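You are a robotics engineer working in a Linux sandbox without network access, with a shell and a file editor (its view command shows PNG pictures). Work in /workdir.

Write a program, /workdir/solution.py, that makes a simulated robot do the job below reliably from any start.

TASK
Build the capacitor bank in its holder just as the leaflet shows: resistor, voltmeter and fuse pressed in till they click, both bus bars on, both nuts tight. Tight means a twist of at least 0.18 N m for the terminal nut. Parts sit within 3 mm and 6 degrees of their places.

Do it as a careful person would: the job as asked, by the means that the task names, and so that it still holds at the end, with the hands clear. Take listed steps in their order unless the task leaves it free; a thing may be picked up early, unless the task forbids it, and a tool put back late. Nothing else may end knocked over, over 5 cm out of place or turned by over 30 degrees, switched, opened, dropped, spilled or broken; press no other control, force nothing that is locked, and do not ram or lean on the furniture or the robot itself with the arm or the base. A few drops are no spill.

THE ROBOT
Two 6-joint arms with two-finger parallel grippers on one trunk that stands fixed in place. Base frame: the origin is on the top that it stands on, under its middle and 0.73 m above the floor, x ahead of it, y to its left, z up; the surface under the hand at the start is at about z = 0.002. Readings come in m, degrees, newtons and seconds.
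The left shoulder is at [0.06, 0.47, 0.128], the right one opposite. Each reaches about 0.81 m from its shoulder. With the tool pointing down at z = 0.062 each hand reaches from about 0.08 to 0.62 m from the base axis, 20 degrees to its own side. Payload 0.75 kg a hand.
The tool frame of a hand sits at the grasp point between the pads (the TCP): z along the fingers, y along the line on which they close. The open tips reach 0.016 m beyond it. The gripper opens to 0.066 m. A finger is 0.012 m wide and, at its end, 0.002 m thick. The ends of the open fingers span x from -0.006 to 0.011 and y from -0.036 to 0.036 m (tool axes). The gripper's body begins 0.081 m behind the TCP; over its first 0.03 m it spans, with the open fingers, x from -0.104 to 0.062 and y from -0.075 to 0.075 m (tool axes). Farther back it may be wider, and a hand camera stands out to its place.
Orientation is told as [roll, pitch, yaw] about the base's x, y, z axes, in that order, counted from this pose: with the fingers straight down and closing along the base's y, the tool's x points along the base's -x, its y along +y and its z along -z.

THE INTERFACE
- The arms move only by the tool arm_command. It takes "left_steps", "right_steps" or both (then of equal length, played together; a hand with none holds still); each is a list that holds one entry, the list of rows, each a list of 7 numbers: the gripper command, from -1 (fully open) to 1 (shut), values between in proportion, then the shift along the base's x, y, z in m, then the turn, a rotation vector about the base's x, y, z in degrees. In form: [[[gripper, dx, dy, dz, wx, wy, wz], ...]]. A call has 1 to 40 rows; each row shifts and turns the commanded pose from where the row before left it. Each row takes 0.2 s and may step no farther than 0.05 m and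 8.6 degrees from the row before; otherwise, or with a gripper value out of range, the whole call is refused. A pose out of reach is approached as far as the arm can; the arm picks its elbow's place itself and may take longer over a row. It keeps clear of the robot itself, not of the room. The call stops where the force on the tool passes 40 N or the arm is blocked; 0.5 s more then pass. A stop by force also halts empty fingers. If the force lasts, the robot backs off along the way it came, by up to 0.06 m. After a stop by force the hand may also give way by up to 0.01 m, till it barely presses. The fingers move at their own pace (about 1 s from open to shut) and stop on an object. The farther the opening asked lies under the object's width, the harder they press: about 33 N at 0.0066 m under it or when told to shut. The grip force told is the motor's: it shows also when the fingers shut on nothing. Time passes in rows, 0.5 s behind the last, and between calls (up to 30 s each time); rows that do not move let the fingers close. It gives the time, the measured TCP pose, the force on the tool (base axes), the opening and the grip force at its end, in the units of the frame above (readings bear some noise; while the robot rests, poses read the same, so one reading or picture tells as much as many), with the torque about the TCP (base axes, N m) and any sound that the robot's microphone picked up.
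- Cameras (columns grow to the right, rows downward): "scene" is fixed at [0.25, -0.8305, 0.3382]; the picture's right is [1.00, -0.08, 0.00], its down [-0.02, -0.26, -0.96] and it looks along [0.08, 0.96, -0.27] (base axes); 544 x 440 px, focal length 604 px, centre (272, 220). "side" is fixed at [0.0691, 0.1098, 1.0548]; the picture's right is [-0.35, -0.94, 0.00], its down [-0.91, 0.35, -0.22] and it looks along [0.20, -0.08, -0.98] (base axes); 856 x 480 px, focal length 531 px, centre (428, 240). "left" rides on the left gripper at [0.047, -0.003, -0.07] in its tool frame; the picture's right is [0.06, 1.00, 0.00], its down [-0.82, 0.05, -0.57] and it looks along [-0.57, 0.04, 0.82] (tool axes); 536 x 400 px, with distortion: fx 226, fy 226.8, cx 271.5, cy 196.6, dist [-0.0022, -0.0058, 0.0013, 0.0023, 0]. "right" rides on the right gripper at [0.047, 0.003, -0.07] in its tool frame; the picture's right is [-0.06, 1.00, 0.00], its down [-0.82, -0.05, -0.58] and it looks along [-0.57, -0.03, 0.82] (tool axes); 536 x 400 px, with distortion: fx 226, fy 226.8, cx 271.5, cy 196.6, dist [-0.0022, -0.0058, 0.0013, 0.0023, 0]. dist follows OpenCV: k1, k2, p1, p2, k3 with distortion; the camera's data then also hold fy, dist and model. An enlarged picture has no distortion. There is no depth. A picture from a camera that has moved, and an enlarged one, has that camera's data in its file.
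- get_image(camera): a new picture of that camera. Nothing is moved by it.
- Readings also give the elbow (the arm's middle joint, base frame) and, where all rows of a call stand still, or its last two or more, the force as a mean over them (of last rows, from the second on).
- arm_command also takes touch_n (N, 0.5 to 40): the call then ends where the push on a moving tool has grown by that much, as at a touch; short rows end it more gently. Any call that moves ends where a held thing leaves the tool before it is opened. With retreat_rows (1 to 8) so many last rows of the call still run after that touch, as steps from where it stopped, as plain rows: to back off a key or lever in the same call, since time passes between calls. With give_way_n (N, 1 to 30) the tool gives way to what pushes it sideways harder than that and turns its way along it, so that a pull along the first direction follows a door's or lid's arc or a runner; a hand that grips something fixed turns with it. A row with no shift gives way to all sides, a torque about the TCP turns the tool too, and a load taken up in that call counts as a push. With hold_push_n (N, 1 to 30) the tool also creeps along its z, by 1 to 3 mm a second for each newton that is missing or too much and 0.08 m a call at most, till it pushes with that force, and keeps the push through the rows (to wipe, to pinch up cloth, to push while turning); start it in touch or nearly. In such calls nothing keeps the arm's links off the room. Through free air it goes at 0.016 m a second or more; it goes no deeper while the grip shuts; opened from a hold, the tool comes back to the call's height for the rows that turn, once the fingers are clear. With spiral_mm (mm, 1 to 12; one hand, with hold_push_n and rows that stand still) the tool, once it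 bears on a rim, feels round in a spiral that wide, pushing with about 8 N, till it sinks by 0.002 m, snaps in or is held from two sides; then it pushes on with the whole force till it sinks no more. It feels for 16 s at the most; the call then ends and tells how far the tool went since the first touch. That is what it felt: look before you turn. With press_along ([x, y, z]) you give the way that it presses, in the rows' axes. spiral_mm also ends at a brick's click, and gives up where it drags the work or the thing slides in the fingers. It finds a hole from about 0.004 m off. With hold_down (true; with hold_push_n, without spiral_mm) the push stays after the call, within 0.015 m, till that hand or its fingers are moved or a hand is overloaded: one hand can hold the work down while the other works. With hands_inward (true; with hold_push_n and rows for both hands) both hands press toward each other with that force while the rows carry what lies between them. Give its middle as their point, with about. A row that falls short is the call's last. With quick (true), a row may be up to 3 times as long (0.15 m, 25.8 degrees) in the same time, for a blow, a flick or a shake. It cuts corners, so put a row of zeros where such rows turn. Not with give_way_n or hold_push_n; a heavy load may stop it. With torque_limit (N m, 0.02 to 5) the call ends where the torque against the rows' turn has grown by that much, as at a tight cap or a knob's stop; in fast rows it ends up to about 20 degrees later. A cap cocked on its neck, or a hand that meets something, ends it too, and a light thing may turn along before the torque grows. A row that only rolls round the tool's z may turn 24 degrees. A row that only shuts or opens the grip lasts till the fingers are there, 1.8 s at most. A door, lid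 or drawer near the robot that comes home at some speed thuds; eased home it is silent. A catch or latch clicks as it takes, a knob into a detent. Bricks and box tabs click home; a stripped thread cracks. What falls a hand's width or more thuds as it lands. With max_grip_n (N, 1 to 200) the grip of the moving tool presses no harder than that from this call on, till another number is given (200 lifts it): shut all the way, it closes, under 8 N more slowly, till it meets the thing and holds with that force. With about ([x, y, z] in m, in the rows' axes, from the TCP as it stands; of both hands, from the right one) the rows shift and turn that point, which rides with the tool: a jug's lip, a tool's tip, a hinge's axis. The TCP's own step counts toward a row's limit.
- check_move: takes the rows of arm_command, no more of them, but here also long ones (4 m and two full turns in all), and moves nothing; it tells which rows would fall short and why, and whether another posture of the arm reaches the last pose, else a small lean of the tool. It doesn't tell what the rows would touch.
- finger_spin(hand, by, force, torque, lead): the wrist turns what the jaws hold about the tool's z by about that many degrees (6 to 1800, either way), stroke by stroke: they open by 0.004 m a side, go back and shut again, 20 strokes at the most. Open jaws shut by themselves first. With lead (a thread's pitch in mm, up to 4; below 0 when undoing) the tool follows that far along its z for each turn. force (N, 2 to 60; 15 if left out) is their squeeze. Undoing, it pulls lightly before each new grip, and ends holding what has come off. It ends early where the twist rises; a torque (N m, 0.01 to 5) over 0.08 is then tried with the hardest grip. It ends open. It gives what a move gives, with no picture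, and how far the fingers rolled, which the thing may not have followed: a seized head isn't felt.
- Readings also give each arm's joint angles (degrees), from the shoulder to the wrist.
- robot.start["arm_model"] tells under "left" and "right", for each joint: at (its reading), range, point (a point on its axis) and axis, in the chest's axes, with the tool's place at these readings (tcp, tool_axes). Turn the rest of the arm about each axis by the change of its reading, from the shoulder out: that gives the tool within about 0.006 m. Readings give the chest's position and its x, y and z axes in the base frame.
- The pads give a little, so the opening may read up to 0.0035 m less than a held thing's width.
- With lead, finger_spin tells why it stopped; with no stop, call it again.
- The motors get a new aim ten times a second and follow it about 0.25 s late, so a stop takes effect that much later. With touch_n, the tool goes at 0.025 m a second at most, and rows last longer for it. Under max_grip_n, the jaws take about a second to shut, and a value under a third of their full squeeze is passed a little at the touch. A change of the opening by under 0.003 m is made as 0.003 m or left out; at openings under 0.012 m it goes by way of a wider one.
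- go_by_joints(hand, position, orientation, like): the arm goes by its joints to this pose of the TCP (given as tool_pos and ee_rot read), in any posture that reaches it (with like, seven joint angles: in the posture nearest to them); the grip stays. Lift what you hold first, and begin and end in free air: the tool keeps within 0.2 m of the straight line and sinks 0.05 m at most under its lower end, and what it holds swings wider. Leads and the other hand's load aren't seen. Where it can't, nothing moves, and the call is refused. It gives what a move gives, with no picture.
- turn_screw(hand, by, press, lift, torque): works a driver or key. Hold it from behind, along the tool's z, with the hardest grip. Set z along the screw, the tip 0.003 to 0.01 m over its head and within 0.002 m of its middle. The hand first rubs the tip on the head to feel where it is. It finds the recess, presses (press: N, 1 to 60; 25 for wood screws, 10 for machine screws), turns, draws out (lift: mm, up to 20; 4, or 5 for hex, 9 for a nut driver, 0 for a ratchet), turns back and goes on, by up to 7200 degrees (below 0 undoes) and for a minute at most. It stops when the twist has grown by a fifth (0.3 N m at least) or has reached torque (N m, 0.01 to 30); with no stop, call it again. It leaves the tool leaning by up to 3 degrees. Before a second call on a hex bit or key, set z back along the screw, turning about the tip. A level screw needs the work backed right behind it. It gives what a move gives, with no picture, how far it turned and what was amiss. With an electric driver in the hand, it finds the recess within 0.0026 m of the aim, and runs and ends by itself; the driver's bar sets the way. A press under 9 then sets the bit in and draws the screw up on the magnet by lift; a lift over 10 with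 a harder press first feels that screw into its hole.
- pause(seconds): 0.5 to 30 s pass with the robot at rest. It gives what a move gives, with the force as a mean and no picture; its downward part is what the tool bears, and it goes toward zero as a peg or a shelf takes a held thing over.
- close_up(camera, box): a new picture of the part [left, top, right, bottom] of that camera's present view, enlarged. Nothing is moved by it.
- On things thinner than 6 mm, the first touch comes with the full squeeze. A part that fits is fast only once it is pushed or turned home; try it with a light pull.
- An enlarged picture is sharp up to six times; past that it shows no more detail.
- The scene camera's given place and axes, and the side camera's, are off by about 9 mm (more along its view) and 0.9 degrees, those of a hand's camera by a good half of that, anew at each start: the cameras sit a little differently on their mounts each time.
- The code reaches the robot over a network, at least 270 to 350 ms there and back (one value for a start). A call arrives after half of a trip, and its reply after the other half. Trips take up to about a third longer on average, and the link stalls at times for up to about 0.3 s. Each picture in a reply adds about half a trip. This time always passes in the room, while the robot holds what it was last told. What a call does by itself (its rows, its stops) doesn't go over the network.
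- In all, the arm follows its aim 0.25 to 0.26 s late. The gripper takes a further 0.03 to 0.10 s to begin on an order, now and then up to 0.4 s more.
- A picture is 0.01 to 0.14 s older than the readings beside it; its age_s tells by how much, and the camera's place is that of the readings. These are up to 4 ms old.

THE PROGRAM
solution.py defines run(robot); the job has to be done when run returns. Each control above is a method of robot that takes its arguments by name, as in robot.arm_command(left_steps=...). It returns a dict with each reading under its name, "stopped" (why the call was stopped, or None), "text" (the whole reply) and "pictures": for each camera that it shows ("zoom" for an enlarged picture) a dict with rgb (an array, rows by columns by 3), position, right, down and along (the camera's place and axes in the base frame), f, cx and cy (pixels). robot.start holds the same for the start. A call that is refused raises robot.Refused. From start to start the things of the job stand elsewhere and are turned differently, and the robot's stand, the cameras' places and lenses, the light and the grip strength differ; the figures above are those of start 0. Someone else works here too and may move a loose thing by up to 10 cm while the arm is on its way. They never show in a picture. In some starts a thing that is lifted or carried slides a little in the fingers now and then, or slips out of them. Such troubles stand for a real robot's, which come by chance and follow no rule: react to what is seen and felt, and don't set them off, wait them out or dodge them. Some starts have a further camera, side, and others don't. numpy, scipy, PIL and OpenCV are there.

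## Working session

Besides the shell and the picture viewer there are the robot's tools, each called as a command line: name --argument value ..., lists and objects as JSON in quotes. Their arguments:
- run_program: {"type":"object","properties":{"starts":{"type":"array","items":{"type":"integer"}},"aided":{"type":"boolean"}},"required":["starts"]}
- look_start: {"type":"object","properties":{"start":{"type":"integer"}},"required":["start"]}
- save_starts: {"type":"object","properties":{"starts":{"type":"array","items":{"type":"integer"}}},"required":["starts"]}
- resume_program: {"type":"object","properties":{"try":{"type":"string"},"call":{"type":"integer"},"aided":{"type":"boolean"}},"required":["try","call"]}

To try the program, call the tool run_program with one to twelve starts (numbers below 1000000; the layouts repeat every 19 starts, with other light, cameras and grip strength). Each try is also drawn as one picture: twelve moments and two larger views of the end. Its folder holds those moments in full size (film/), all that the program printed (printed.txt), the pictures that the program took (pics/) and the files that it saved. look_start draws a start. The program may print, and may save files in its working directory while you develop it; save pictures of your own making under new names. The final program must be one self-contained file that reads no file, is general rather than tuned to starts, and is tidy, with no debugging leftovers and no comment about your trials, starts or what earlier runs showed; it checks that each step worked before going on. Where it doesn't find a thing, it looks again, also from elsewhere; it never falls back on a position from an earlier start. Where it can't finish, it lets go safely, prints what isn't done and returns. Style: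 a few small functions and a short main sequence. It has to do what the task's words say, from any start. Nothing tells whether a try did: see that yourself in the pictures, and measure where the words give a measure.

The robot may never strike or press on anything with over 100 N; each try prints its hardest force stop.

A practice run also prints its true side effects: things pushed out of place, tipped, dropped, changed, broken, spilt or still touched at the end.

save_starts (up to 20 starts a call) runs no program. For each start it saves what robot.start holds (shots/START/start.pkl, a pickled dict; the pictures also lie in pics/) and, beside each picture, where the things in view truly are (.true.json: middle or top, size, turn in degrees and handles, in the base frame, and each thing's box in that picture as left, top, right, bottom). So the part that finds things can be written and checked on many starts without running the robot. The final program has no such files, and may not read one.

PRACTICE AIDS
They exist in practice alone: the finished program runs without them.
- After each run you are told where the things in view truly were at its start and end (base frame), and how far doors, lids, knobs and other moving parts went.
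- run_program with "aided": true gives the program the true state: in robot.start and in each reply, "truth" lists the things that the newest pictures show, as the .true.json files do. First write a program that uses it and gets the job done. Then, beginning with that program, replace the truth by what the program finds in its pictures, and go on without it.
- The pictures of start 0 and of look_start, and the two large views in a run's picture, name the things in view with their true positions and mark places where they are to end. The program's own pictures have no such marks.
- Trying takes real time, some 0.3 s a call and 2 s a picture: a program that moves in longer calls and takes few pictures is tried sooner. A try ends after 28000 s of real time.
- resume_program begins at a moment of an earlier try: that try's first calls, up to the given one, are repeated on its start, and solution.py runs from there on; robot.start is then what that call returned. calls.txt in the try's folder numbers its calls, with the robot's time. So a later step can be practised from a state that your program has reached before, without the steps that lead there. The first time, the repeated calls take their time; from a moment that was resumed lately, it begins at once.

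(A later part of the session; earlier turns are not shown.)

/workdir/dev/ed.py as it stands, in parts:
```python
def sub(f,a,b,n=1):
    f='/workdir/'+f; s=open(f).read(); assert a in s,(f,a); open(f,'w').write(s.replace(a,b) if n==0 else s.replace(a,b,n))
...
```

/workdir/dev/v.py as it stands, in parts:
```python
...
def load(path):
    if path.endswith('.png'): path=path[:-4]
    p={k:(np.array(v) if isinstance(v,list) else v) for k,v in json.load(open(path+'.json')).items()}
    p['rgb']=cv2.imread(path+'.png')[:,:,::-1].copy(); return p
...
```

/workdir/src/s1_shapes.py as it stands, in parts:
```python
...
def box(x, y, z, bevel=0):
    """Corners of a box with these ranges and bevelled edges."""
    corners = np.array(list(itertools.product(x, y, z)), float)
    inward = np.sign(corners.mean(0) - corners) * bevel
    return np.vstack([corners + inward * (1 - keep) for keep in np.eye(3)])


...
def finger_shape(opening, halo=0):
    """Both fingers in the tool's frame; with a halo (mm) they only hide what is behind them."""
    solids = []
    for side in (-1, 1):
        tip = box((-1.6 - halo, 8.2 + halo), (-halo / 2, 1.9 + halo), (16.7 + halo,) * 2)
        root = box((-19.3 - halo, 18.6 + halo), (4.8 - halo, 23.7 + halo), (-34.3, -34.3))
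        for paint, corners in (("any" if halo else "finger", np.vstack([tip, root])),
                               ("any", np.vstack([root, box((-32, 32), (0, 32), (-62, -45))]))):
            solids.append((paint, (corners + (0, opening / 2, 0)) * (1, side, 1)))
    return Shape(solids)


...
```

```bash
cd /workdir; cat src/s9_handling.py src/sa_assembly.py
```

```text
# ---------------------------------------------------------------- picking up, carrying and setting down

TRAVEL_HEIGHT = 0.105
IN_HAND = [3 * MM] * 3 + [4 * DEG] * 3
TIPS = PAD_TIP + lattice((-0.004, -0.01, 0), (0.004, 0.01, 0), 0.02)


class Lost(Trouble):
    """The part is not where it should be."""


def aloft(arm, tool, points):
    """Joint angles over this pose at which all these points of the tool are at the height for travel."""
    for _ in range(2):
        tool = raised(tool, max(TRAVEL_HEIGHT - carry(tool, points)[:, 2].min(), 0))
        joints = arm.reachable(tool)
        tool = tool_at(arm.shoulder, joints)
    return joints


def travel(bench, arm, end, points, without=None):
    """Go up, then over to these joint angles on the first way that keeps these points of the tool clear."""
    def room(way):
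        joints = np.vstack([np.linspace(a, b, 12) for a, b in zip(way, way[1:])])
        return clearance(carry(tool_at(arm.shoulder, joints), points), obstacles, most=0.015).min()

    park(bench.arms[arm is bench.arms[0]])
    start, obstacles = aloft(arm, arm.tool, points), bench.obstacles(without)
    higher = [arm.reachable(raised(tool_at(arm.shoulder, joints), 0.04)) for joints in (start, end)]
    ways = [[start, end], [start, *higher, end]]
    for x, y in ((0.28, 0.15), (0.24, 0.25), (0.3, 0.05)):
        turning = arm.reachable(pose((x, y * np.sign(arm.shoulder[1]), 0.18)) @ DOWN)
        ways.append([start, np.r_[turning[:5], start[5] + turning[0] - start[0]].clip(*arm.limits),
                     np.r_[turning[:5], end[5] + turning[0] - end[0]].clip(*arm.limits), end])
    if not arm.follow(max(ways, key=room), pace=0.03):
        raise Trouble("the hand met something on its way")


def come_down(arm, target, points, height):
    """Go to this height over the target, ending with a sinking elbow and the shoulder at rest."""
    arm.follow([arm.reachable(raised(target, height + 0.018)), arm.poised(target, points, height + 0.007),
                arm.poised(target, points, height)], rest=1, pace=0.012)
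    arm.relax(slice(2))


def close_in(arm, target, points, height, within):
    """Sink in short steps to this height over the target, till the points are lined up with it."""
    for _ in range(9):
        beside, over = arm.miss(target, points)
        if over < height + 1.5 * MM and beside < within:
            break
        arm.trim(raised(target, min(over, max(height, over - 0.004))), points)


def push(arm, target, points, effort, step):
    """Sink toward the target and past it till it clicks, or the hand has fallen short by the effort (m) in all."""
    clicks, short = arm.clicks, 0
    for _ in range(20):
        short = max(short + arm.trim(raised(target, max(arm.miss(target, points)[1] - step, -0.012)), points), 0)
        if short > effort or arm.clicks > clicks or arm.reply["stopped"]:
            break
    arm.relax()
    return arm.clicks > clicks


def look_at(arm, bench, part, reach=0.006):
    """Fit a part anew from where the hand is; returns whether it was seen."""
    view, scene = arm.view(carry(part.pose, part.kind.bounds * 1.2)), bench.scene(part) + [arm.fingers()]
    T, share, _ = fit([view], part.kind.shape, part.pose, ON_TABLE, reach, scene, levelled(part.pose))
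    if share > 0.45:
        part.pose = T
    return share > 0.45


def grip(move):
    move.arm.set_opening(0)
    if abs(move.arm.opening + 0.001 - move.width) > 0.004:
        raise Lost(f"the fingers missed the {move.part.kind.name}")


def pick(bench, move):
    """Look at the part twice on the way down, take it and lift it."""
    arm, part, expected = move.arm, move.part, move.part.middle
    hand = hand_points(arm.open_to(approach_opening(move.width)))
    travel(bench, arm, aloft(arm, part.pose @ move.grasp @ pose((0, 0, -0.07)), hand), hand, part)
    if not look_at(arm, bench, part, 0.01):
        raise Lost(f"the {part.kind.name} is not where it was")
    if norm(part.middle - expected) > 0.008:
        raise Trouble(f"the {part.kind.name} has moved")
    arm.follow([arm.reachable(part.pose @ move.grasp @ pose((0, 0, -0.045)))])
    if not look_at(arm, bench, part):
        raise Lost(f"the {part.kind.name} is not where it was")
    target = part.pose @ move.grasp
    come_down(arm, target, TIPS, 0.007)
    close_in(arm, target, TIPS, 0, 1.3 * MM)
    grip(move)
    part.held = inv(arm.tool) @ part.pose
    arm.follow([arm.reachable(raised(arm.tool, 0.025))], pace=0.01)
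    check_hold(move)


def is_holding(move):
    return move.part.held is not None and move.arm.opening > move.width - 0.008


def check_hold(move):
    """See how the part lies in the fingers now."""
    arm, part = move.arm, move.part
    if not is_holding(move):
        raise Lost(f"the {part.kind.name} slipped out of the fingers")
    view, fits = arm.view(carry(arm.tool @ part.held, part.kind.bounds * 1.2)), []
    for slide, pitch in itertools.product((0, 0.007), (0, 12, -12)):
        guess = arm.tool @ pose((0, 0, slide)) @ spin("y", pitch) @ part.held
        fits.append(fit([view], part.kind.shape, guess, IN_HAND, 0.005, [arm.fingers()]))
        if fits[0][1] > 0.7:
            break
    T, share, _ = max(fits, key=lambda found: found[1] + 0.08 * (found is fits[0]))
    if share < 0.4:
        raise Trouble(f"the {part.kind.name} is not seen in the hand")
    part.held = inv(arm.tool) @ T


def carry_to(bench, move, goal):
    arm, part = move.arm, move.part
    points = np.vstack([hand_points(arm.opening), carry(part.held, part.kind.bounds)])
    travel(bench, arm, aloft(arm, goal @ inv(part.held), points), points, part)


def let_go(move):
    """Open and draw back."""
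    arm, part = move.arm, move.part
    if part.held is not None:
        part.pose, part.held = arm.tool @ part.held, None
    arm.set_opening(min(move.width + 0.01, FULL_OPENING))
    arm.follow([arm.reachable(arm.tool @ pose((0, 0, -0.045)))], pace=0.012)


def set_down(move, goal):
    arm, part = move.arm, move.part
    target, points = goal @ inv(part.held), carry(part.held, part.kind.bounds)
    come_down(arm, target, points, 0.012)
    close_in(arm, target, points, 0.004, 0.004)
    push(arm, target, points, 0.006, 0.0035)
    let_go(move)


# ---------------------------------------------------------------- fitting the parts into the holder

CLICKING = ("resistor", "voltmeter", "fuse")
NUDGES = np.array([(0, 0, 0), (0, 0, 0), (1.5, 0, 0), (-1.5, 0, 0), (0, 1.5, 0), (0, -1.5, 0)]) * MM
STROKE = 155
TWIST_SOUGHT, TWIST_ENOUGH = 0.29, 0.24


def line_up(bench, move):
    """Hover over the place and look at the part and the holder; returns where the place is seen."""
    arm, part = move.arm, move.part
    come_down(arm, move.goal @ inv(part.held), carry(part.held, part.kind.foot), part.kind.entry + 0.015)
    check_hold(move)
    slid = twist(part.held @ move.grasp)
    if norm(slid[3:]) > (4 if part.kind.name == "nut" else 20) * DEG:
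        raise Trouble(f"the {part.kind.name} has turned in the fingers")
    view = arm.view(carry(move.goal, lattice((-0.07, -0.07, 0), (0.07, 0.07, 0), 1)))
    scene = bench.scene(part)[1:] + [arm.fingers(), (part.kind.shape, arm.tool @ part.held)]
    holder, share, _ = fit([view], HOLDER, bench.holder, [2 * MM] * 3 + [0.5 * DEG] * 3, 0.003, scene)
    return holder @ inv(bench.holder) @ move.goal if share > 0.5 else move.goal


def insert(bench, move):
    """Bring the held part into its place, a little to one side or the other if it catches; returns that place."""
    arm, part, kind = move.arm, move.part, move.part.kind
    for nudge in NUDGES:
        goal = line_up(bench, move)
        target, points = pose(nudge) @ goal @ inv(part.held), carry(part.held, kind.foot)
        close_in(arm, target, points, kind.entry + 0.002, 0.8 * MM)
        clicked = push(arm, target, points, 0.032 if kind.name in CLICKING else 0.007, 0.005)
        sunk = arm.miss(target, points)[1] < (0.0078 if kind.name == "nut" else 0.004)
        if clicked if kind.name in CLICKING else sunk:
            return goal
    raise Trouble(f"the {kind.name} does not go into its place")


def grip_again(move, goal):
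    """Let the nut go, roll the hand back and take the nut anew."""
    arm = move.arm
    arm.relax()
    arm.set_opening(move.width + 0.01)
    arm.roll(-STROKE, 22)
    yaw = heading((inv(goal) @ arm.tool @ inv(move.grasp))[:, 0])
    close_in(arm, goal @ spin("z", yaw) @ move.grasp, TIPS, 0.001, 2 * MM)
    grip(move)


def wring(arm):
    """Turn on by degrees till the twist is reached or the fingers begin to slip; returns the greatest twist."""
    start, twists = arm.tool[:2, 3], [0]
    while len(twists) < 10 and twists[-1] < TWIST_SOUGHT and norm(arm.tool[:2, 3] - start) < 2 * MM:
        arm.roll(arm.joints[5] + 4, 2, rest=3)
        twists.append(arm.reply[arm.name + "_moment"][2])
    return max(twists)


def screw_on(move, goal):
    """Run the nut down its stud, stroke by stroke, till it has borne the twist in two grips."""
    arm, proofs = move.arm, 0
    move.part.pose, move.part.held = goal, None
    seated = False
    for _ in range(16):
        if seated:
            twist_borne = wring(arm)
            proofs, seated = proofs + (twist_borne > TWIST_ENOUGH), twist_borne > 0.12
            if proofs == 2:
                return arm.relax()
        else:
            arm.roll(STROKE, 10, torque_limit=0.12)
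            seated = bool(arm.reply["stopped"])
        grip_again(move, goal)
    raise Trouble("the nut does not get tight")


def make_move(bench, move):
    """Take the part to its place or to a stop on the way, and see that it stays there."""
    part = move.part
    pick(bench, move)
    carry_to(bench, move, move.goal)
    check_hold(move)
    if move.place is None:
        set_down(move, move.goal)
        if not look_at(move.arm, bench, part):
            raise Lost(f"the {part.kind.name} did not stay where it was put")
        return
    goal = insert(bench, move)
    if part.kind.name == "nut":
        screw_on(move, goal)
    let_go(move)
    if look_at(move.arm, bench, part) and np.abs(carry(inv(goal) @ part.pose, part.kind.foot)[:, 2]).max() > 0.006:
        raise Trouble(f"the {part.kind.name} does not sit in its place")
    part.pose, part.place = move.goal, move.place


def free_hand(bench, move):
    """After a trouble, put back what is still held, and open the fingers."""
    if is_holding(move):
        try:
            carry_to(bench, move, move.part.pose)
        except Trouble:
            pass
    if is_holding(move):
        set_down(move, move.part.pose)
    elif move.arm.grip > 0.99:
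        dropped = move.part.held is not None
        let_go(move)
        return dropped


def install(bench, kind):
    """Fill one place of this kind, trying anew after each trouble."""
    for _ in range(14):
        if bench.lost is not None or not bench.loose(kind):
            find_parts(bench)
        move = min((plan(bench, part) for part in bench.loose(kind)), key=lambda m: m.cost, default=None)
        if move is None or move.cost == np.inf:
            raise Trouble(f"no {kind.name} is found within reach")
        try:
            make_move(bench, move)
        except (Trouble, move.arm.robot.Refused) as trouble:
            print("trying again:", trouble)
            if free_hand(bench, move) or isinstance(trouble, Lost):
                bench.forget(move.part)
        if move.part.place is not None:
            return
    raise Trouble(f"the {kind.name} could not be fitted")


def run(robot):
    arms = [Arm(robot, name) for name in ("left", "right")]
    to_do = [kind for kind in KINDS.values() for _ in kind.places]
    try:
        for arm in arms:
            park(arm)
        bench = Bench(arms, calibrate(arms))
        while to_do:
            install(bench, to_do[0])
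            to_do.pop(0)
        print("The capacitor bank is built.")
    except (Trouble, robot.Refused) as trouble:
        print(f"Stopped, as {trouble}. Not fitted:", ", ".join(kind.name for kind in to_do))
    for arm in arms:
        park(arm)
```

```bash
cd /workdir; cat dev/harness.py dev/truthpose.py dev/t_full.py dev/core.py dev/ed.py dev/fits.py dev/b3.py; cat dev/resume.txt
```

```text
import pickle,time,glob,os,re,sys,traceback
np.set_printoptions(precision=1,suppress=True,linewidth=200)
LOG=open('log.txt','w',buffering=1)
def log(*a): print(f'[{SPY.n:3d} {SPY.t:6.1f}]',*a,file=LOG)
def six(T): t=twist(T); return np.r_[t[:3]*1000,t[3:]/DEG]
class Spy:
    def __init__(s): s.n=0; s.t=0; s.truth=[]; s.pic=0; s.known={}
    def bind(s,robot): s.robot=robot; s.start=robot.start; s.Refused=robot.Refused; s.t=robot.start['t']; s.truth=robot.start.get('truth',[]); s.watch(); return s
    def watch(s):
        for t in s.truth:
            if 'centre' in t and t['name'] not in('leaflet',):
                old=s.known.setdefault(t['name'],[]); c=np.array(t['centre']); key=(c,t['yaw'],t.get('tilt'))
                if not any(norm(o[0]-c)<.0025 and abs(wrapped(o[1]-t['yaw']))<6 for o in old):
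                    old.append(key)
                    if s.t>105 and c[2]<.06 and not QUIET[0]: log('      TRUTH',t['name'],c*1000,t['yaw'],t.get('tilt'))
    def __getattr__(s,name):
        def call(**k):
            r=getattr(s.robot,name)(**k); s.n+=1; s.t=r.get('t',s.t); s.last=r
            if r.get('truth'): s.truth=r['truth']; s.watch()
            extra=[l for l in r['text'].splitlines() if not re.match(r'\s*(t:|(left|right)_(tool_pos|ee_rot|contact_force|moment|grip_width|finger_force|joint angles|elbow|mean force)|chest|truth|.*joints allow a turn)',l)]
            if name not in('close_up','get_image') and (r.get('stopped') or name!='arm_command' or len(extra)>0 or re.search('click|thud|sound|crack|heard',r['text'])): log('   *',name,r.get('stopped'),' / '.join(extra)[:600])
            return r
        return call
SPY=Spy()
def draw_fit(view,shape,T,others):
    img=view.rgb.copy(); e=outline(view,shape,T,list(others))
    if len(e[0]):
        off,st,px,n=find_edges(view,T,e,3)
        for p,s,o in zip(px,st,off): cv2.circle(img,tuple(p.round().astype(int).tolist()),1,(0,255,0) if s>0.5 and abs(o)<1.5 else (255,0,255),-1)
    return img
_fit=fit
QUIET=[True]
def fit(views,shape,T,spread,reach,others=(),prior=None):
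    out=_fit(views,shape,T,spread,reach,others,prior)
    if not QUIET[0] and sys._getframe(1).f_code.co_name!='recognise':
        name=next((k for k,v in SHAPES.items() if v is shape),'holder'); who=sys._getframe(1).f_code.co_name
        SPY.pic+=1; os.makedirs('fits',exist_ok=True); f=f'fits/{SPY.n:03d}_{name[:5].replace(' ','_')}'
        cv2.imwrite(f+'.jpg',draw_fit(views[0],shape,out[0],others)[:,:,::-1])
        v=views[0]; pickle.dump(dict(f=v.f,c=v.centre,cam=v.camera,name=name,T=T,out=out[0],spread=spread,reach=reach,who=who,png=cv2.imencode('.png',v.rgb)[1],others=[(next((k for k,q in SHAPES.items() if q is sh),'holder' if sh is HOLDER else round(2000*sh.solids[0][1][:,1].__abs__().min()+1.5,1)),P) for sh,P in others]),open(f+'.pkl','wb'))
        log(f'  fit {who} {name} share {out[1]:.2f} moved',six(inv(T)@out[0]),'at',out[0][:3,3]*1000)
    return out
_trim=Arm.trim
def trim(self,target,points):
    r=_trim(self,target,points); g=(carry(self.tool,points)-carry(target,points))*1000
    lag=(carry(tool_at(self.shoulder,self.aim),points)-carry(tool_at(self.shoulder,self.read),points)).mean(0)*1000
    log('    trim miss',g.mean(0),f'max {norm(g[:,:2]).max():.1f} rot',six(self.tool@inv(target))[3:],'z',round(carry(self.tool,points)[:,2].min()*1000,1),'lag',lag,'F',np.array(self.reply[self.name+'_contact_force']),f'short {r*1000:.1f}'); return r
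Arm.trim=trim
_so=Arm.set_opening
def set_opening(self,o):
    T=self.tool; _so(self,o); log(f'    opening {o*1000:.0f} -> {self.opening*1000:.1f} force',self.reply[self.name+'_finger_force'],'tool moved',six(inv(T)@self.tool))
Arm.set_opening=set_opening
def checkpoint(label,arms,bench,**more):
    st=dict(arms=[{k:v for k,v in a.__dict__.items() if k not in('robot','reply')} for a in arms],holder=bench.holder,parts=[(p.kind.name,{k:v for k,v in p.__dict__.items() if k!='kind'}) for p in bench.parts],n=SPY.n,more=more,lost=bench.lost)
    os.makedirs('ckpt',exist_ok=True); pickle.dump(st,open(f'ckpt/{SPY.n}.pkl','wb')); log('CHECKPOINT',label,'call',SPY.n)
def restore(robot):
    if robot.start['t']<5: return None
    path=open('/workdir/dev/resume.txt').read().split()[0]; st=pickle.load(open(path,'rb')); arms=[]
    for d in st['arms']:
        a=Arm.__new__(Arm); a.__dict__.update(d); a.__dict__.setdefault('clicks',0); a.robot=robot; a.reply=robot.start; arms.append(a)
    b=Bench(arms,st['holder'])
    for name,d in st['parts']:
        p=Part(KINDS[name],None); p.__dict__.update(d); b.parts.append(p)
    b.lost=st.get('lost')
    SPY.n=st['n']; return arms,b,st['more']
def lean(T): return round(np.degrees(np.arccos(min(1,-T[2,2])))*(1 if T[2,0]<0 else -1))
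def describe(m): return f'{m.part.kind.name} cost {m.cost:.1f} {m.arm.name} lean {lean(m.part.pose@m.grasp)}>{lean(m.goal@m.grasp)} width {m.width*1000:.0f} from {m.part.middle*1000} to {m.goal[:3,3]*1000} place {m.place}'
def true_of(part):
    ts=[truth_part(t) for t in SPY.truth if NAMES.get(t['name'])==part.kind.name]
    if ts:
        t=min(ts,key=lambda t:norm(t.middle-part.middle)); return t.middle*1000,[(x['yaw'],x['tilt']) for x in SPY.truth if 'centre' in x and norm(np.array(x['centre'])-t.middle)<1e-4]
_ex=examine
def examine(bench,kind,T):
    n=len(bench.parts); _ex(bench,kind,T); ok=len(bench.parts)>n
    log('EXAMINE',kind.name,carry(T,kind.middle)*1000,'->',*((bench.parts[-1].middle*1000,round(heading(bench.parts[-1].pose[:,2 if kind.name=='fuse' else 0])),bench.parts[-1].pose[2,:3],true_of(bench.parts[-1])) if ok else ['NO']))
_lk=likest
def likest(*a):
    r=_lk(*a)
    if sys._getframe(1).f_code.co_name!='recognise': log(f'  likest {r[1]:.2f}')
    return r
_gl=glimpses
def glimpses(*a):
    r=_gl(*a); log('GLIMPSES',' '.join(f'{k.name[:3]}:{s:.2f}({T[0,3]:.2f},{T[1,3]:.2f})' for s,k,T in r if s>.9)); return r
NAMES={'can capacitor':'can','red bus bar':'red bar','black bus bar':'black bar','terminal nut':'nut','voltmeter':'voltmeter','bleed resistor':'resistor','fuse cartridge':'fuse'}
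def truth_part(t):
    kind=KINDS[NAMES[t['name']]]; yaw=t['yaw']; R=np.eye(4)
    if 'bar' in kind.name: yaw+=180
    if t.get('tilt',0)>60:
        R=spin('x',90)
        if kind.name=='fuse': yaw+=90
    T=spin('z',yaw)@R
    T[:3,3]=np.array(t['centre'])-carry(T,kind.middle)
    return Part(kind,T)
_mm=make_move
def make_move(bench,m):
    checkpoint(m.part.kind.name,bench.arms,bench); log('MOVE',describe(m))
    try: _mm(bench,m)
    except Exception as e:
        log('TROUBLE',repr(e),'hand',m.arm.tool[:3,3]*1000,'opening',m.arm.opening,'truth',true_of(m.part)); raise
    log('RESULT',six(inv(m.goal)@m.part.pose),true_of(m.part),'goal',carry(m.goal,m.part.kind.middle)*1000)
_fp=find_parts
def find_parts(bench):
    QUIET[0]=False; checkpoint('find',bench.arms,bench); _fp(bench); log('MISSING',[k.name for k in bench.missing()])
_ch=check_hold
def check_hold(m):
    _ch(m); log('held',six(m.part.held@m.grasp),m.arm.opening)
_pu=push
def push(arm,target,points,*a):
    r=_pu(arm,target,points,*a); log('  pushed',r,np.array(arm.miss(target,points))*1000); return r
_ro=Arm.roll
def roll(self,*a,**k):
    _ro(self,*a,**k); log('    roll',a,self.tool[:3,3]*1000,'j6 %.1f'%self.joints[5],'M',self.reply[self.name+'_moment'][2],self.opening,[(t['centre'][2],t['yaw']) for t in SPY.truth if t['name']=='terminal nut' and norm(np.array(t['centre'])-self.tool[:3,3])<.04])
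Arm.roll=roll
_run=run
def run(robot):
    global calibrate,Bench,Arm,install
    robot=SPY.bind(robot); st=restore(robot); t0=time.process_time()
    try:
        if not st: return _run(robot)
        arms,bench,more=st; QUIET[0]=False
        try:
            for kind in KINDS.values():
                while bench.free_places(kind): install(bench,kind)
        except Trouble as e: print('GAVE UP',e)
        for a in arms: park(a)
    finally:
        import resource; log('END cpu',round(time.process_time()-t0),'rss',resource.getrusage(0).ru_maxrss//1000)
import glob,json,pickle,os,sys
def _src(pats):
    for p in pats:
        for f in sorted(glob.glob('/workdir/src/'+p)):
            exec(compile(open(f).read(),f,'exec'),globals())
_src(os.environ.get('SRC','s*_*.py').split())
np.set_printoptions(precision=2,suppress=True,linewidth=170)
def campose(p):
    T=np.eye(4); T[:3,:3]=Rotation.from_matrix(np.array([p['right'],p['down'],p['along']]).T).as_matrix(); T[:3,3]=p['position']; return T
def loadpic(path):
    if path.endswith('.png'): path=path[:-4]
    p={k:(np.array(v) if isinstance(v,list) else v) for k,v in json.load(open(path+'.json')).items()}
    p['rgb']=cv2.imread(path+'.png')[:,:,::-1].copy()
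    return undist(p)
def undist(p):
    if 'dist' in p:
        p=dict(p)
        K=np.array([[p['f'],0,p['cx']],[0,p['fy'],p['cy']],[0,0,1]]); K2=K.copy(); K2[1,1]=p['f']
        p['rgb']=cv2.undistort(p['rgb'],K,np.array(p.pop('dist')),None,K2)
    return p
def loadview(path):
    p=loadpic(path); return View(p,campose(p))
def draw(view,shape,T,others=(),img=None,k=2,reach=3):
    if img is None: img=cv2.resize(view.rgb,None,fx=k,fy=k,interpolation=cv2.INTER_CUBIC)
    e=outline(view,shape,T,list(others))
    if len(e[0]):
        off,st,px,n=find_edges(view,T,e,reach)
        for p,s,o in zip(px,st,off):
            cv2.circle(img,tuple(((p+0.5)*k-0.5).round().astype(int)),1,(0,255,0) if s>0.5 and abs(o)<1.5 else (255,0,255),-1 if k>1 else 1)
    return img
def save(name,rgb): cv2.imwrite('/workdir/pics/'+name,np.ascontiguousarray(rgb[:,:,::-1]))
def grid(ims,cols,name='a.png',w=None):
    if w: ims=[cv2.resize(i,(w,int(w*i.shape[0]/i.shape[1])),interpolation=cv2.INTER_AREA) for i in ims]
    H=max(i.shape[0] for i in ims); W=max(i.shape[1] for i in ims)
    ims=[np.pad(i,((0,H-i.shape[0]),(0,W-i.shape[1]),(0,0))) for i in ims]
    while len(ims)%cols: ims.append(ims[0]*0)
    save(name,np.vstack([np.hstack(ims[k:k+cols]) for k in range(0,len(ims),cols)]))
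def show6(T): t=twist(T); return np.r_[t[:3]*1000,t[3:]/DEG]
def loadckpt(path):
    st=pickle.load(open(path,'rb')); arms=[]
    for d in st['arms']:
        a=Arm.__new__(Arm); a.__dict__.update(d); arms.append(a)
    b=Bench(arms,st['holder'])
    for name,d in st['parts']:
        p=Part(KINDS[name],None); p.__dict__.update(d); b.parts.append(p)
    return b
def sub(f,a,b,n=1):
    f='/workdir/'+f; s=open(f).read(); assert a in s,(f,a); open(f,'w').write(s.replace(a,b) if n==0 else s.replace(a,b,n))
def between(f,a,b,new):
    f='/workdir/'+f; s=open(f).read(); i=s.index(a); j=s.index(b,i) if b else len(s); open(f,'w').write(s[:i]+new+s[j:])
import os
os.environ.setdefault('SRC','s[0-9]_*.py')
from core import *
def loadfit(f):
    d=pickle.load(open(f,'rb')); rgb=cv2.imdecode(d['png'],1)
    d['view']=View(dict(rgb=rgb,f=d['f'],cx=d['c'][0],cy=d['c'][1]),d['cam']); d['file']=f
    d['others']=[((HOLDER if k=='holder' else SHAPES[k]) if isinstance(k,str) else finger_shape(k,1.5),P) for k,P in d['others']]
    return d
from fits import *
ims=[]
fs=[]
for s in range(100,109):
    for f in sorted(glob.glob(f'/workdir/runs/024_start{s}/fits/*_b*.pkl')):
        d=pickle.load(open(f,'rb'))
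        if d['who']=='check_hold': fs.append(f); break
fs+=['/workdir/runs/024_start102/fits/388_black.pkl']
for f in fs:
    d=loadfit(f); v=d['view']; k=KINDS[d['name']]; tool=d['others'][0][1]
    print(f[14:],(inv(tool)@v.camera)[:3,3]*1000,pickle.load(open(f,'rb'))['others'][0][0])
    px=np.argwhere(np.ones(v.rgb.shape[:2]))[:,::-1].astype(float)
    img=v.rgb.copy()
    sh=finger_shape(13.2,1.5)
    m=(v.cast(px,[(sh,tool)])[0]!='').reshape(v.rgb.shape[:2]).astype(np.uint8)
    cv2.drawContours(img,cv2.findContours(m,cv2.RETR_LIST,cv2.CHAIN_APPROX_NONE)[0],-1,(255,255,0),1)
    ims.append(draw(v,k.shape,d['out'],[(sh,tool)],img=img,k=1))
grid(ims,4,w=400)
/workdir/runs/022_start0/ckpt/101.pkl
```

```bash
cd /workdir/dev; cp -r ../src ../bak/src_1450; OMP_NUM_THREADS=1 python3 b3.py
```

```text
024_start100/fits/458_black.pkl [ 48.85  -6.02 -69.61] 13.0
024_start101/fits/580_black.pkl [ 49.79  -4.99 -71.7 ] 13.1
024_start102/fits/388_black.pkl [ 39.74  -9.42 -53.83] 13.2
024_start104/fits/670_black.pkl [ 39.79   0.84 -67.66] 13.1
024_start105/fits/426_black.pkl [ 45.17  -4.46 -64.69] 13.1
024_start107/fits/428_black.pkl [ 47.31  -5.95 -69.2 ] 13.3
024_start108/fits/396_black.pkl [ 43.47  -7.13 -68.3 ] 13.2
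024_start102/fits/388_black.pkl [ 39.74  -9.42 -53.83] 13.2
```

View /workdir/pics/a.png

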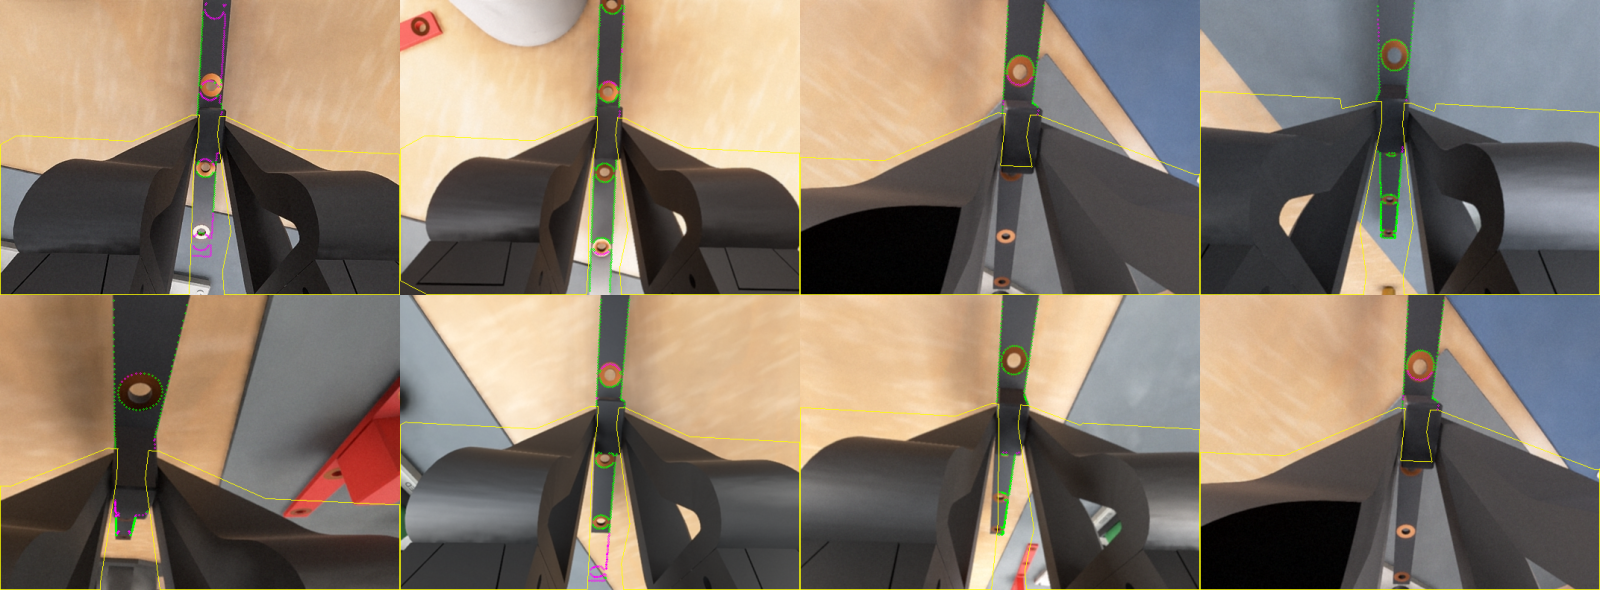

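```bash
cd /workdir/dev; python3 - <<'E'
from ed import *
sub('src/s1_shapes.py','box((-32, 32), (0, 32), (-62, -45))','box((-32, 32), (9, 32), (-62, -45))')
sub('src/s1_shapes.py','(4.8 - halo, 23.7 + halo)','(4.8 - halo / 2, 23.7 + halo)')
E
OMP_NUM_THREADS=1 python3 b3.py >/dev/null
```

```text
(no output)
```

View /workdir/pics/a.png

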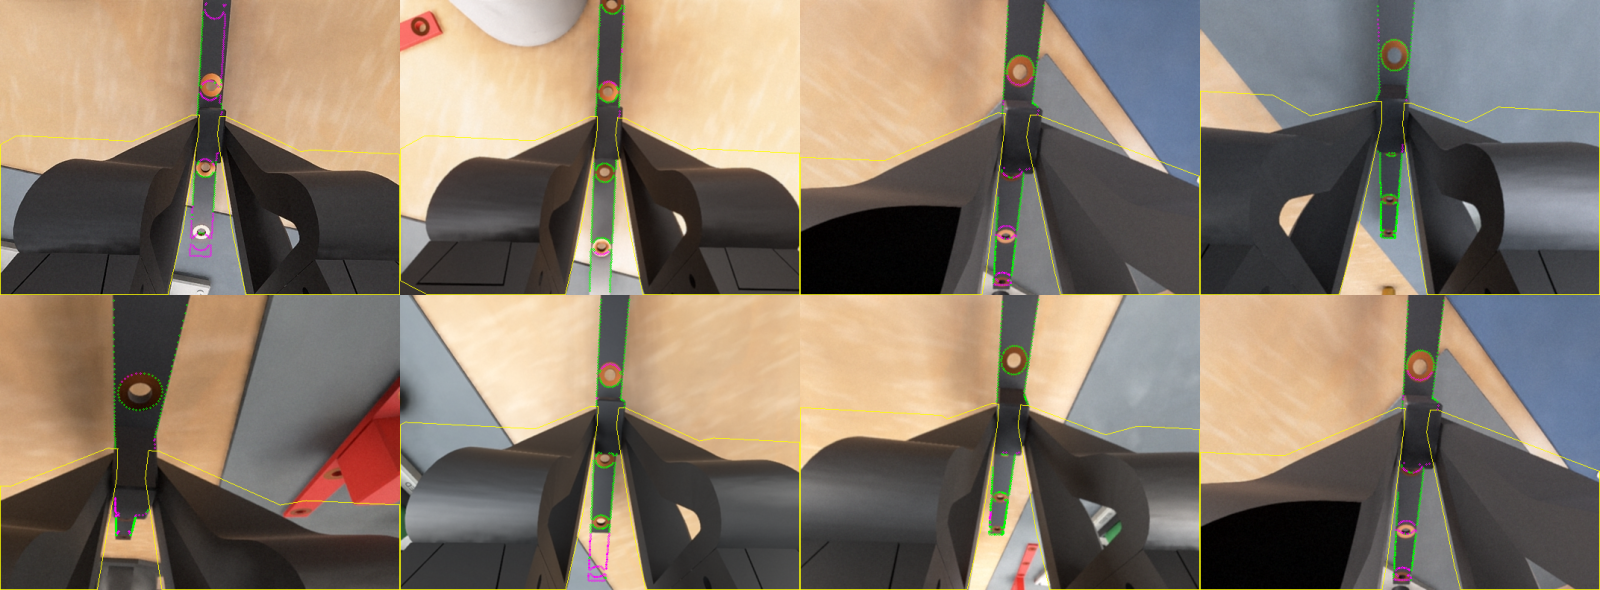

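```bash
cd /workdir; grep -h '\* ' runs/024_*/log.txt | sed 's/^\[[^]]*\] *//' | sed 's/[0-9.-]\+/N/g' | cut -c1-230 | sort | uniq -c | sort -rn | head -30; python3 - <<'E'
import glob,json,collections
seen=collections.Counter()
for s in range(19):
    d={}
    for f in glob.glob(f'/workdir/shots/{s}/pics/*.true.json'):
        t=json.load(open(f)); t=t if isinstance(t,list) else t.get('things',t)
        for x in t:
            if 'centre' in x: d[(x['name'],round(x['centre'][0],2),round(x['centre'][1],2))]=round(x.get('tilt',0),-1)
    for k,v in d.items(): seen[(k[0],v)]+=1
print(sorted(seen.items()))
E
```

```text
   1001 * arm_command None stops so far: N, the hardest at N N
     27 * arm_command None heard: snap
     24 * arm_command stopped in row N (right hand): the force on the tool passed its limit at N N (the readings are from after the stop); the commanded pose is now the measured one stops so far: N, the hardest at N N / stopped in row N (
      9 * arm_command stopped in row N (left hand): the torque grew by the amount asked; the commanded pose is now the measured one stopped in row N (left hand): the torque grew by the amount asked; the commanded pose is now the measured 
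      4 * arm_command stopped in row N (right hand): the torque grew by the amount asked; the commanded pose is now the measured one stopped in row N (right hand): the torque grew by the amount asked; the commanded pose is now the measure
      3 * arm_command stopped in row N (left hand): the held thing left the tool; the commanded pose is now the measured one stopped in row N (left hand): the held thing left the tool; the commanded pose is now the measured one
      1 * arm_command stopped in row N (right hand): the held thing left the tool; the commanded pose is now the measured one stops so far: N, the hardest at N N / stopped in row N (right hand): the held thing left the tool; the commanded
      1 * arm_command None heard: snap / stops so far: N, the hardest at N N
      1 * arm_command None heard: pop
[(('black bus bar', 0), 19), (('bleed resistor', 90), 19), (('brass spacer', 0), 16), (('burnt coil', 0), 2), (('can capacitor', 0), 76), (('clamp bridge', 0), 2), (('clamp nut', 0), 4), (('fuse cartridge', 90), 19), (('green stator coil', 0), 18), (('leaflet', 0), 17), (('red bus bar', 0), 19), (('stator base', 0), 1), (('terminal nut', 0), 35), (('terminal nut', 10), 3), (('thrust collar', 0), 16), (('thumb nut', 0), 16), (('voltmeter', 0), 19), (('white stator coil', 0), 2), (('yellow stator coil', 0), 1)]
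```

```bash
cd /workdir; grep -H TROUBLE runs/024_*/log.txt | cut -c6-220 | awk -F'log.txt:' '{print $1,$2}' | head -70; ls runs/024_start103; cat runs/024_start103/printed.txt | tail -20
```

```text
024_start101/ [227  469.4] TROUBLE Lost('the fuse did not stay where it was put') hand [ 175.8 -107.2   56.7] opening 0.0275 truth (array([154., -92.,   9.]), [(-121.0, 90)])
024_start101/ [597 1152.7] TROUBLE Lost('the black bar is not where it was') hand [215.1 117.4 123.7] opening 0.0281 truth (array([235., 127.,  16.]), [(-150.0, 0)])
024_start101/ [607 1179.6] TROUBLE Lost('the black bar is not where it was') hand [214.  115.4  73.5] opening 0.028 truth (array([235., 127.,  16.]), [(-150.0, 0)])
024_start101/ [617 1205.1] TROUBLE Lost('the black bar is not where it was') hand [214.7 115.6  72.8] opening 0.028 truth (array([235., 127.,  16.]), [(-150.0, 0)])
024_start101/ [627 1230.9] TROUBLE Lost('the black bar is not where it was') hand [213.7 115.8  71.6] opening 0.028 truth (array([235., 127.,  16.]), [(-150.0, 0)])
024_start101/ [637 1256.5] TROUBLE Lost('the black bar is not where it was') hand [213.3 115.7  75.5] opening 0.028 truth (array([235., 127.,  16.]), [(-150.0, 0)])
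024_start101/ [647 1282.2] TROUBLE Lost('the black bar is not where it was') hand [211.3 116.1  73.4] opening 0.028 truth (array([235., 127.,  16.]), [(-150.0, 0)])
024_start101/ [657 1307.7] TROUBLE Lost('the black bar is not where it was') hand [212.6 116.5  71.2] opening 0.028 truth (array([235., 127.,  16.]), [(-150.0, 0)])
024_start101/ [667 1333.4] TROUBLE Lost('the black bar is not where it was') hand [214.6 114.1  74.5] opening 0.028 truth (array([235., 127.,  16.]), [(-150.0, 0)])
024_start101/ [677 1359.2] TROUBLE Lost('the black bar is not where it was') hand [212.9 116.   72.3] opening 0.028 truth (array([235., 127.,  16.]), [(-150.0, 0)])
024_start101/ [687 1384.8] TROUBLE Lost('the black bar is not where it was') hand [214.8 116.5  72.3] opening 0.028 truth (array([235., 127.,  16.]), [(-150.0, 0)])
024_start101/ [697 1410.5] TROUBLE Lost('the black bar is not where it was') hand [215.5 116.9  72.3] opening 0.028 truth (array([235., 127.,  16.]), [(-150.0, 0)])
024_start101/ [707 1436.1] TROUBLE Lost('the black bar is not where it was') hand [213.8 117.5  72.4] opening 0.028 truth (array([235., 127.,  16.]), [(-150.0, 0)])
024_start101/ [717 1461.9] TROUBLE Lost('the black bar is not where it was') hand [216.3 116.8  72.8] opening 0.028 truth (array([235., 127.,  16.]), [(-150.0, 0)])
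024_start102/ [408  760.4] TROUBLE Trouble('the black bar does not sit in its place') hand [353.3 100.1 147.9] opening 0.0222 truth (array([355.,  88.,  91.]), [(89.0, 24)])
024_start102/ [418  775.0] TROUBLE Lost('the black bar slipped out of the fingers') hand [352.5 112.4 122.9] opening 0.0 truth (array([362.,  88.,  87.]), [(90.0, 0)])
024_start103/ [106  272.8] TROUBLE Lost('the resistor is not where it was') hand [265.4  39.1  50.8] opening 0.066 truth (array([213., 114.,  10.]), [(103.0, 90)])
024_start103/ [281  574.4] TROUBLE Lost('the fuse did not stay where it was put') hand [256.8 -91.7  68.8] opening 0.0285 truth (array([ 254., -127.,   18.]), [(124.0, 0)])
024_start103/ [364  711.5] TROUBLE Trouble('the hand met something on its way') hand [409.8 259.6 154. ] opening 0.0 truth (array([424., 311.,  20.]), [(171.0, 90)])
024_start104/ [254  526.0] TROUBLE Lost('the fingers missed the fuse') hand [ 246.8 -113.7   42.7] opening 0.0 truth (array([ 239., -102.,   11.]), [(-121.0, 90)])
024_start104/ [278  578.6] TROUBLE Lost('the fingers missed the fuse') hand [ 245.1 -114.9   46.9] opening 0.0 truth (array([ 239., -102.,   11.]), [(-121.0, 90)])
024_start104/ [302  627.5] TROUBLE Lost('the fingers missed the fuse') hand [ 247.1 -113.4   44.2] opening 0.0 truth (array([ 239., -102.,   11.]), [(-121.0, 90)])
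024_start104/ [326  679.5] TROUBLE Lost('the fingers missed the fuse') hand [ 246.1 -114.7   46.5] opening 0.0 truth (array([ 239., -102.,   11.]), [(-121.0, 90)])
024_start104/ [350  732.7] TROUBLE Lost('the fingers missed the fuse') hand [ 245.7 -114.5   46.5] opening 0.0 truth (array([ 239., -102.,   11.]), [(-121.0, 90)])
024_start104/ [374  784.2] TROUBLE Lost('the fingers missed the fuse') hand [ 247.3 -114.3   45.4] opening 0.0 truth (array([ 239., -102.,   11.]), [(-121.0, 90)])
024_start104/ [398  836.5] TROUBLE Lost('the fingers missed the fuse') hand [ 246.  -113.9   46.4] opening 0.0 truth (array([ 239., -102.,   11.]), [(-121.0, 90)])
024_start104/ [422  888.9] TROUBLE Lost('the fingers missed the fuse') hand [ 245.6 -114.9   47.1] opening 0.0 truth (array([ 239., -102.,   11.]), [(-121.0, 90)])
024_start104/ [446  941.7] TROUBLE Lost('the fingers missed the fuse') hand [ 247.2 -114.7   46.5] opening 0.0 truth (array([ 239., -102.,   11.]), [(-121.0, 90)])
024_start104/ [689 1334.4] TROUBLE Trouble('the black bar does not sit in its place') hand [356.2  10.6 147.6] opening 0.0221 truth (array([362., -13.,  87.]), [(90.0, 0)])
024_start104/ [796 1485.7] TROUBLE Lost('the nut slipped out of the fingers') hand [ 376.1 -176.5  127.9] opening 0.0 truth (array([ 382., -175.,   91.]), [(-98.0, 0)])
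024_start104/ [951 1791.8] TROUBLE Trouble('the nut has turned in the fingers') hand [ 380.  -172.5  121.2] opening 0.026 truth (array([ 382., -175.,   91.]), [(-101.0, 0)])
024_start104/ [996 1857.3] TROUBLE Trouble('the nut has turned in the fingers') hand [ 379.  -172.8  120.6] opening 0.026 truth (array([ 382., -175.,   91.]), [(-102.0, 0)])
024_start104/ [1039 1919.7] TROUBLE Trouble('the nut has turned in the fingers') hand [ 379.4 -174.5  119.5] opening 0.026 truth (array([ 382., -175.,   91.]), [(-102.0, 0)])
024_start104/ [1160 2077.4] TROUBLE Trouble('the nut does not go into its place') hand [ 376.1 -174.7  116.5] opening 0.026 truth (array([ 382., -175.,   91.]), [(-107.0, 0)])
024_start104/ [1203 2139.3] TROUBLE Trouble('the nut is not seen in the hand') hand [ 378.4 -174.4  121.3] opening 0.026 truth (array([ 382., -175.,   91.]), [(-108.0, 0)])
024_start104/ [1248 2205.1] TROUBLE Trouble('the nut has turned in the fingers') hand [ 378.8 -171.8  121.1] opening 0.026 truth (array([ 382., -175.,   91.]), [(-109.0, 0)])
024_start104/ [1293 2270.6] TROUBLE Trouble('the nut has turned in the fingers') hand [ 379.8 -173.4  119.5] opening 0.026 truth (array([ 382., -175.,   91.]), [(-110.0, 0)])
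024_start104/ [1338 2336.1] TROUBLE Trouble('the nut has turned in the fingers') hand [ 378.7 -173.5  117.6] opening 0.026 truth (array([ 382., -175.,   91.]), [(-110.0, 0)])
024_start104/ [1382 2400.8] TROUBLE Trouble('the nut is not seen in the hand') hand [ 376.7 -174.7  120.3] opening 0.026 truth (array([ 382., -175.,   91.]), [(-110.0, 0)])
024_start104/ [1428 2467.2] TROUBLE Trouble('the nut is not seen in the hand') hand [ 379.3 -172.1  119.5] opening 0.026 truth (array([ 382., -175.,   91.]), [(-111.0, 0)])
024_start104/ [1472 2531.9] TROUBLE Trouble('the nut has turned in the fingers') hand [ 378.8 -173.8  117.2] opening 0.026 truth (array([ 382., -175.,   91.]), [(-112.0, 0)])
024_start104/ [1516 2595.9] TROUBLE Trouble('the nut is not seen in the hand') hand [ 379.1 -173.8  118.3] opening 0.026 truth (array([ 382., -175.,   91.]), [(-112.0, 0)])
024_start105/ [322  623.8] TROUBLE Lost('the can is not where it was') hand [148.5 241.9 124.4] opening 0.0559 truth (array([117., 330.,  35.]), [(8.0, 0)])
024_start105/ [505  912.1] TROUBLE Trouble('the red bar does not sit in its place') hand [375.6  14.6 146.1] opening 0.0222 truth (array([383.,  33.,  87.]), [(-90.0, 0)])
024_start105/ [593 1026.0] TROUBLE Trouble('the red bar does not go into its place') hand [380.6   0.9 112. ] opening 0.0131 truth (array([383.,  27.,  96.]), [(-90.0, 1)])
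024_start105/ [639 1087.7] TROUBLE Trouble('the red bar does not sit in its place') hand [378.3  13.9 150.2] opening 0.0222 truth (array([383.,  32.,  87.]), [(-90.0, 0)])
024_start106/ [240  515.5] TROUBLE Lost('the fuse did not stay where it was put') hand [ 185.  -149.1   65.6] opening 0.0276 truth (array([ 180., -139.,    9.]), [(-120.0, 90)])
024_start106/ [297  628.8] TROUBLE Lost('the fuse did not stay where it was put') hand [245.3 -70.4  71.8] opening 0.0276 truth (array([ 180., -139.,    9.]), [(-120.0, 90)])
024_start106/ [401  869.8] TROUBLE Lost('the fuse is not where it was') hand [250.5 -86.1 122.7] opening 0.0339 truth (array([ 180., -139.,    9.]), [(-120.0, 90)])
024_start106/ [436  941.7] TROUBLE Trouble('the fuse is not seen in the hand') hand [ 316.3 -126.9  142.3] opening 0.0168 truth (array([ 180., -139.,    9.]), [(-120.0, 90)])
024_start106/ [463  985.1] TROUBLE Trouble('the fuse is not seen in the hand') hand [ 316.9 -125.3  143.6] opening 0.0168 truth (array([ 180., -139.,    9.]), [(-120.0, 90)])
024_start106/ [489 1026.4] TROUBLE Trouble('the fuse is not seen in the hand') hand [ 316.5 -126.3  143.5] opening 0.0168 truth (array([ 180., -139.,    9.]), [(-120.0, 90)])
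024_start106/ [516 1069.1] TROUBLE Trouble('the fuse is not seen in the hand') hand [ 317.1 -125.   144.5] opening 0.0168 truth (array([ 180., -139.,    9.]), [(-120.0, 90)])
024_start106/ [542 1110.7] TROUBLE Trouble('the fuse is not seen in the hand') hand [ 314.6 -125.6  142.8] opening 0.0168 truth (array([ 180., -139.,    9.]), [(-120.0, 90)])
024_start106/ [568 1152.1] TROUBLE Trouble('the fuse is not seen in the hand') hand [ 315.7 -125.3  143.6] opening 0.0168 truth (array([ 180., -139.,    9.]), [(-120.0, 90)])
024_start106/ [593 1192.4] TROUBLE Trouble('the fuse is not seen in the hand') hand [ 317.5 -126.8  142.6] opening 0.0168 truth (array([ 180., -139.,    9.]), [(-120.0, 90)])
024_start106/ [618 1232.6] TROUBLE Trouble('the fuse is not seen in the hand') hand [ 317.4 -126.   144. ] opening 0.0168 truth (array([ 180., -139.,    9.]), [(-120.0, 90)])
024_start106/ [643 1272.6] TROUBLE Trouble('the fuse is not seen in the hand') hand [ 316.7 -127.3  143.4] opening 0.0168 truth (array([ 180., -139.,    9.]), [(-120.0, 90)])
024_start106/ [669 1314.1] TROUBLE Trouble('the fuse is not seen in the hand') hand [ 316.9 -126.3  140.7] opening 0.0168 truth (array([ 180., -139.,    9.]), [(-120.0, 90)])
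024_start106/ [694 1354.3] TROUBLE Trouble('the fuse is not seen in the hand') hand [ 316.8 -125.5  143. ] opening 0.0168 truth (array([ 180., -139.,    9.]), [(-120.0, 90)])
024_start107/ [378  726.5] TROUBLE Lost('the can is not where it was') hand [243.3  13.5 123.3] opening 0.0554 truth (array([197.,  59.,  37.]), [(1.0, 4)])
024_start107/ [788 1569.4] TROUBLE Trouble('the nut does not get tight') hand [351.3 195.7  90.9] opening 0.0262 truth (array([362., 195.,  85.]), [(179.0, 0)])
024_start107/ [801 1591.6] TROUBLE Trouble('the hand met something on its way') hand [350.2 194.9 146.5] opening 0.0 truth (array([362., 195.,  85.]), [(179.0, 0)])
024_start108/ [110  267.3] TROUBLE Lost('the resistor is not where it was') hand [222.3  97.8  72.5] opening 0.0309 truth (array([197.,  60.,  12.]), [(-151.0, 3)])
024_start108/ [447  803.2] TROUBLE Trouble('the red bar does not sit in its place') hand [377.3   1.5 145.1] opening 0.0222 truth (array([382.,  34.,  87.]), [(-90.0, 0)])
024_start108/ [488  863.2] TROUBLE Trouble('the red bar does not sit in its place') hand [377.8   4.2 137. ] opening 0.0222 truth (array([383.,  33.,  87.]), [(-90.0, 0)])
024_start109/ [162  401.3] TROUBLE Lost('the resistor is not where it was') hand [470.2 114.4  68.3] opening 0.0381 truth (array([477., 184.,  10.]), [(63.0, 90)])
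024_start109/ [287  607.5] TROUBLE Lost('the fuse is not where it was') hand [ 257.8 -284.1   64.5] opening 0.0337 truth (array([ 87., -51.,   9.]), [(163.0, 90)])
024_start109/ [297  635.0] TROUBLE Lost('the fuse is not where it was') hand [ 258.9 -283.1   57. ] opening 0.0337 truth (array([ 87., -51.,   9.]), [(163.0, 90)])
024_start109/ [307  662.7] TROUBLE Lost('the fuse is not where it was') hand [ 258.1 -283.3   55.9] opening 0.0337 truth (array([ 87., -51.,   9.]), [(163.0, 90)])
calls.txt
ckpt
film
film.png
fits
log.txt
pics
printed.txt
solution.py
trying again: the resistor is not where it was
trying again: the fuse did not stay where it was put
trying again: the hand met something on its way
Stopped, as no can is found within reach. Not fitted: can, black bar, red bar, nut, nut
```

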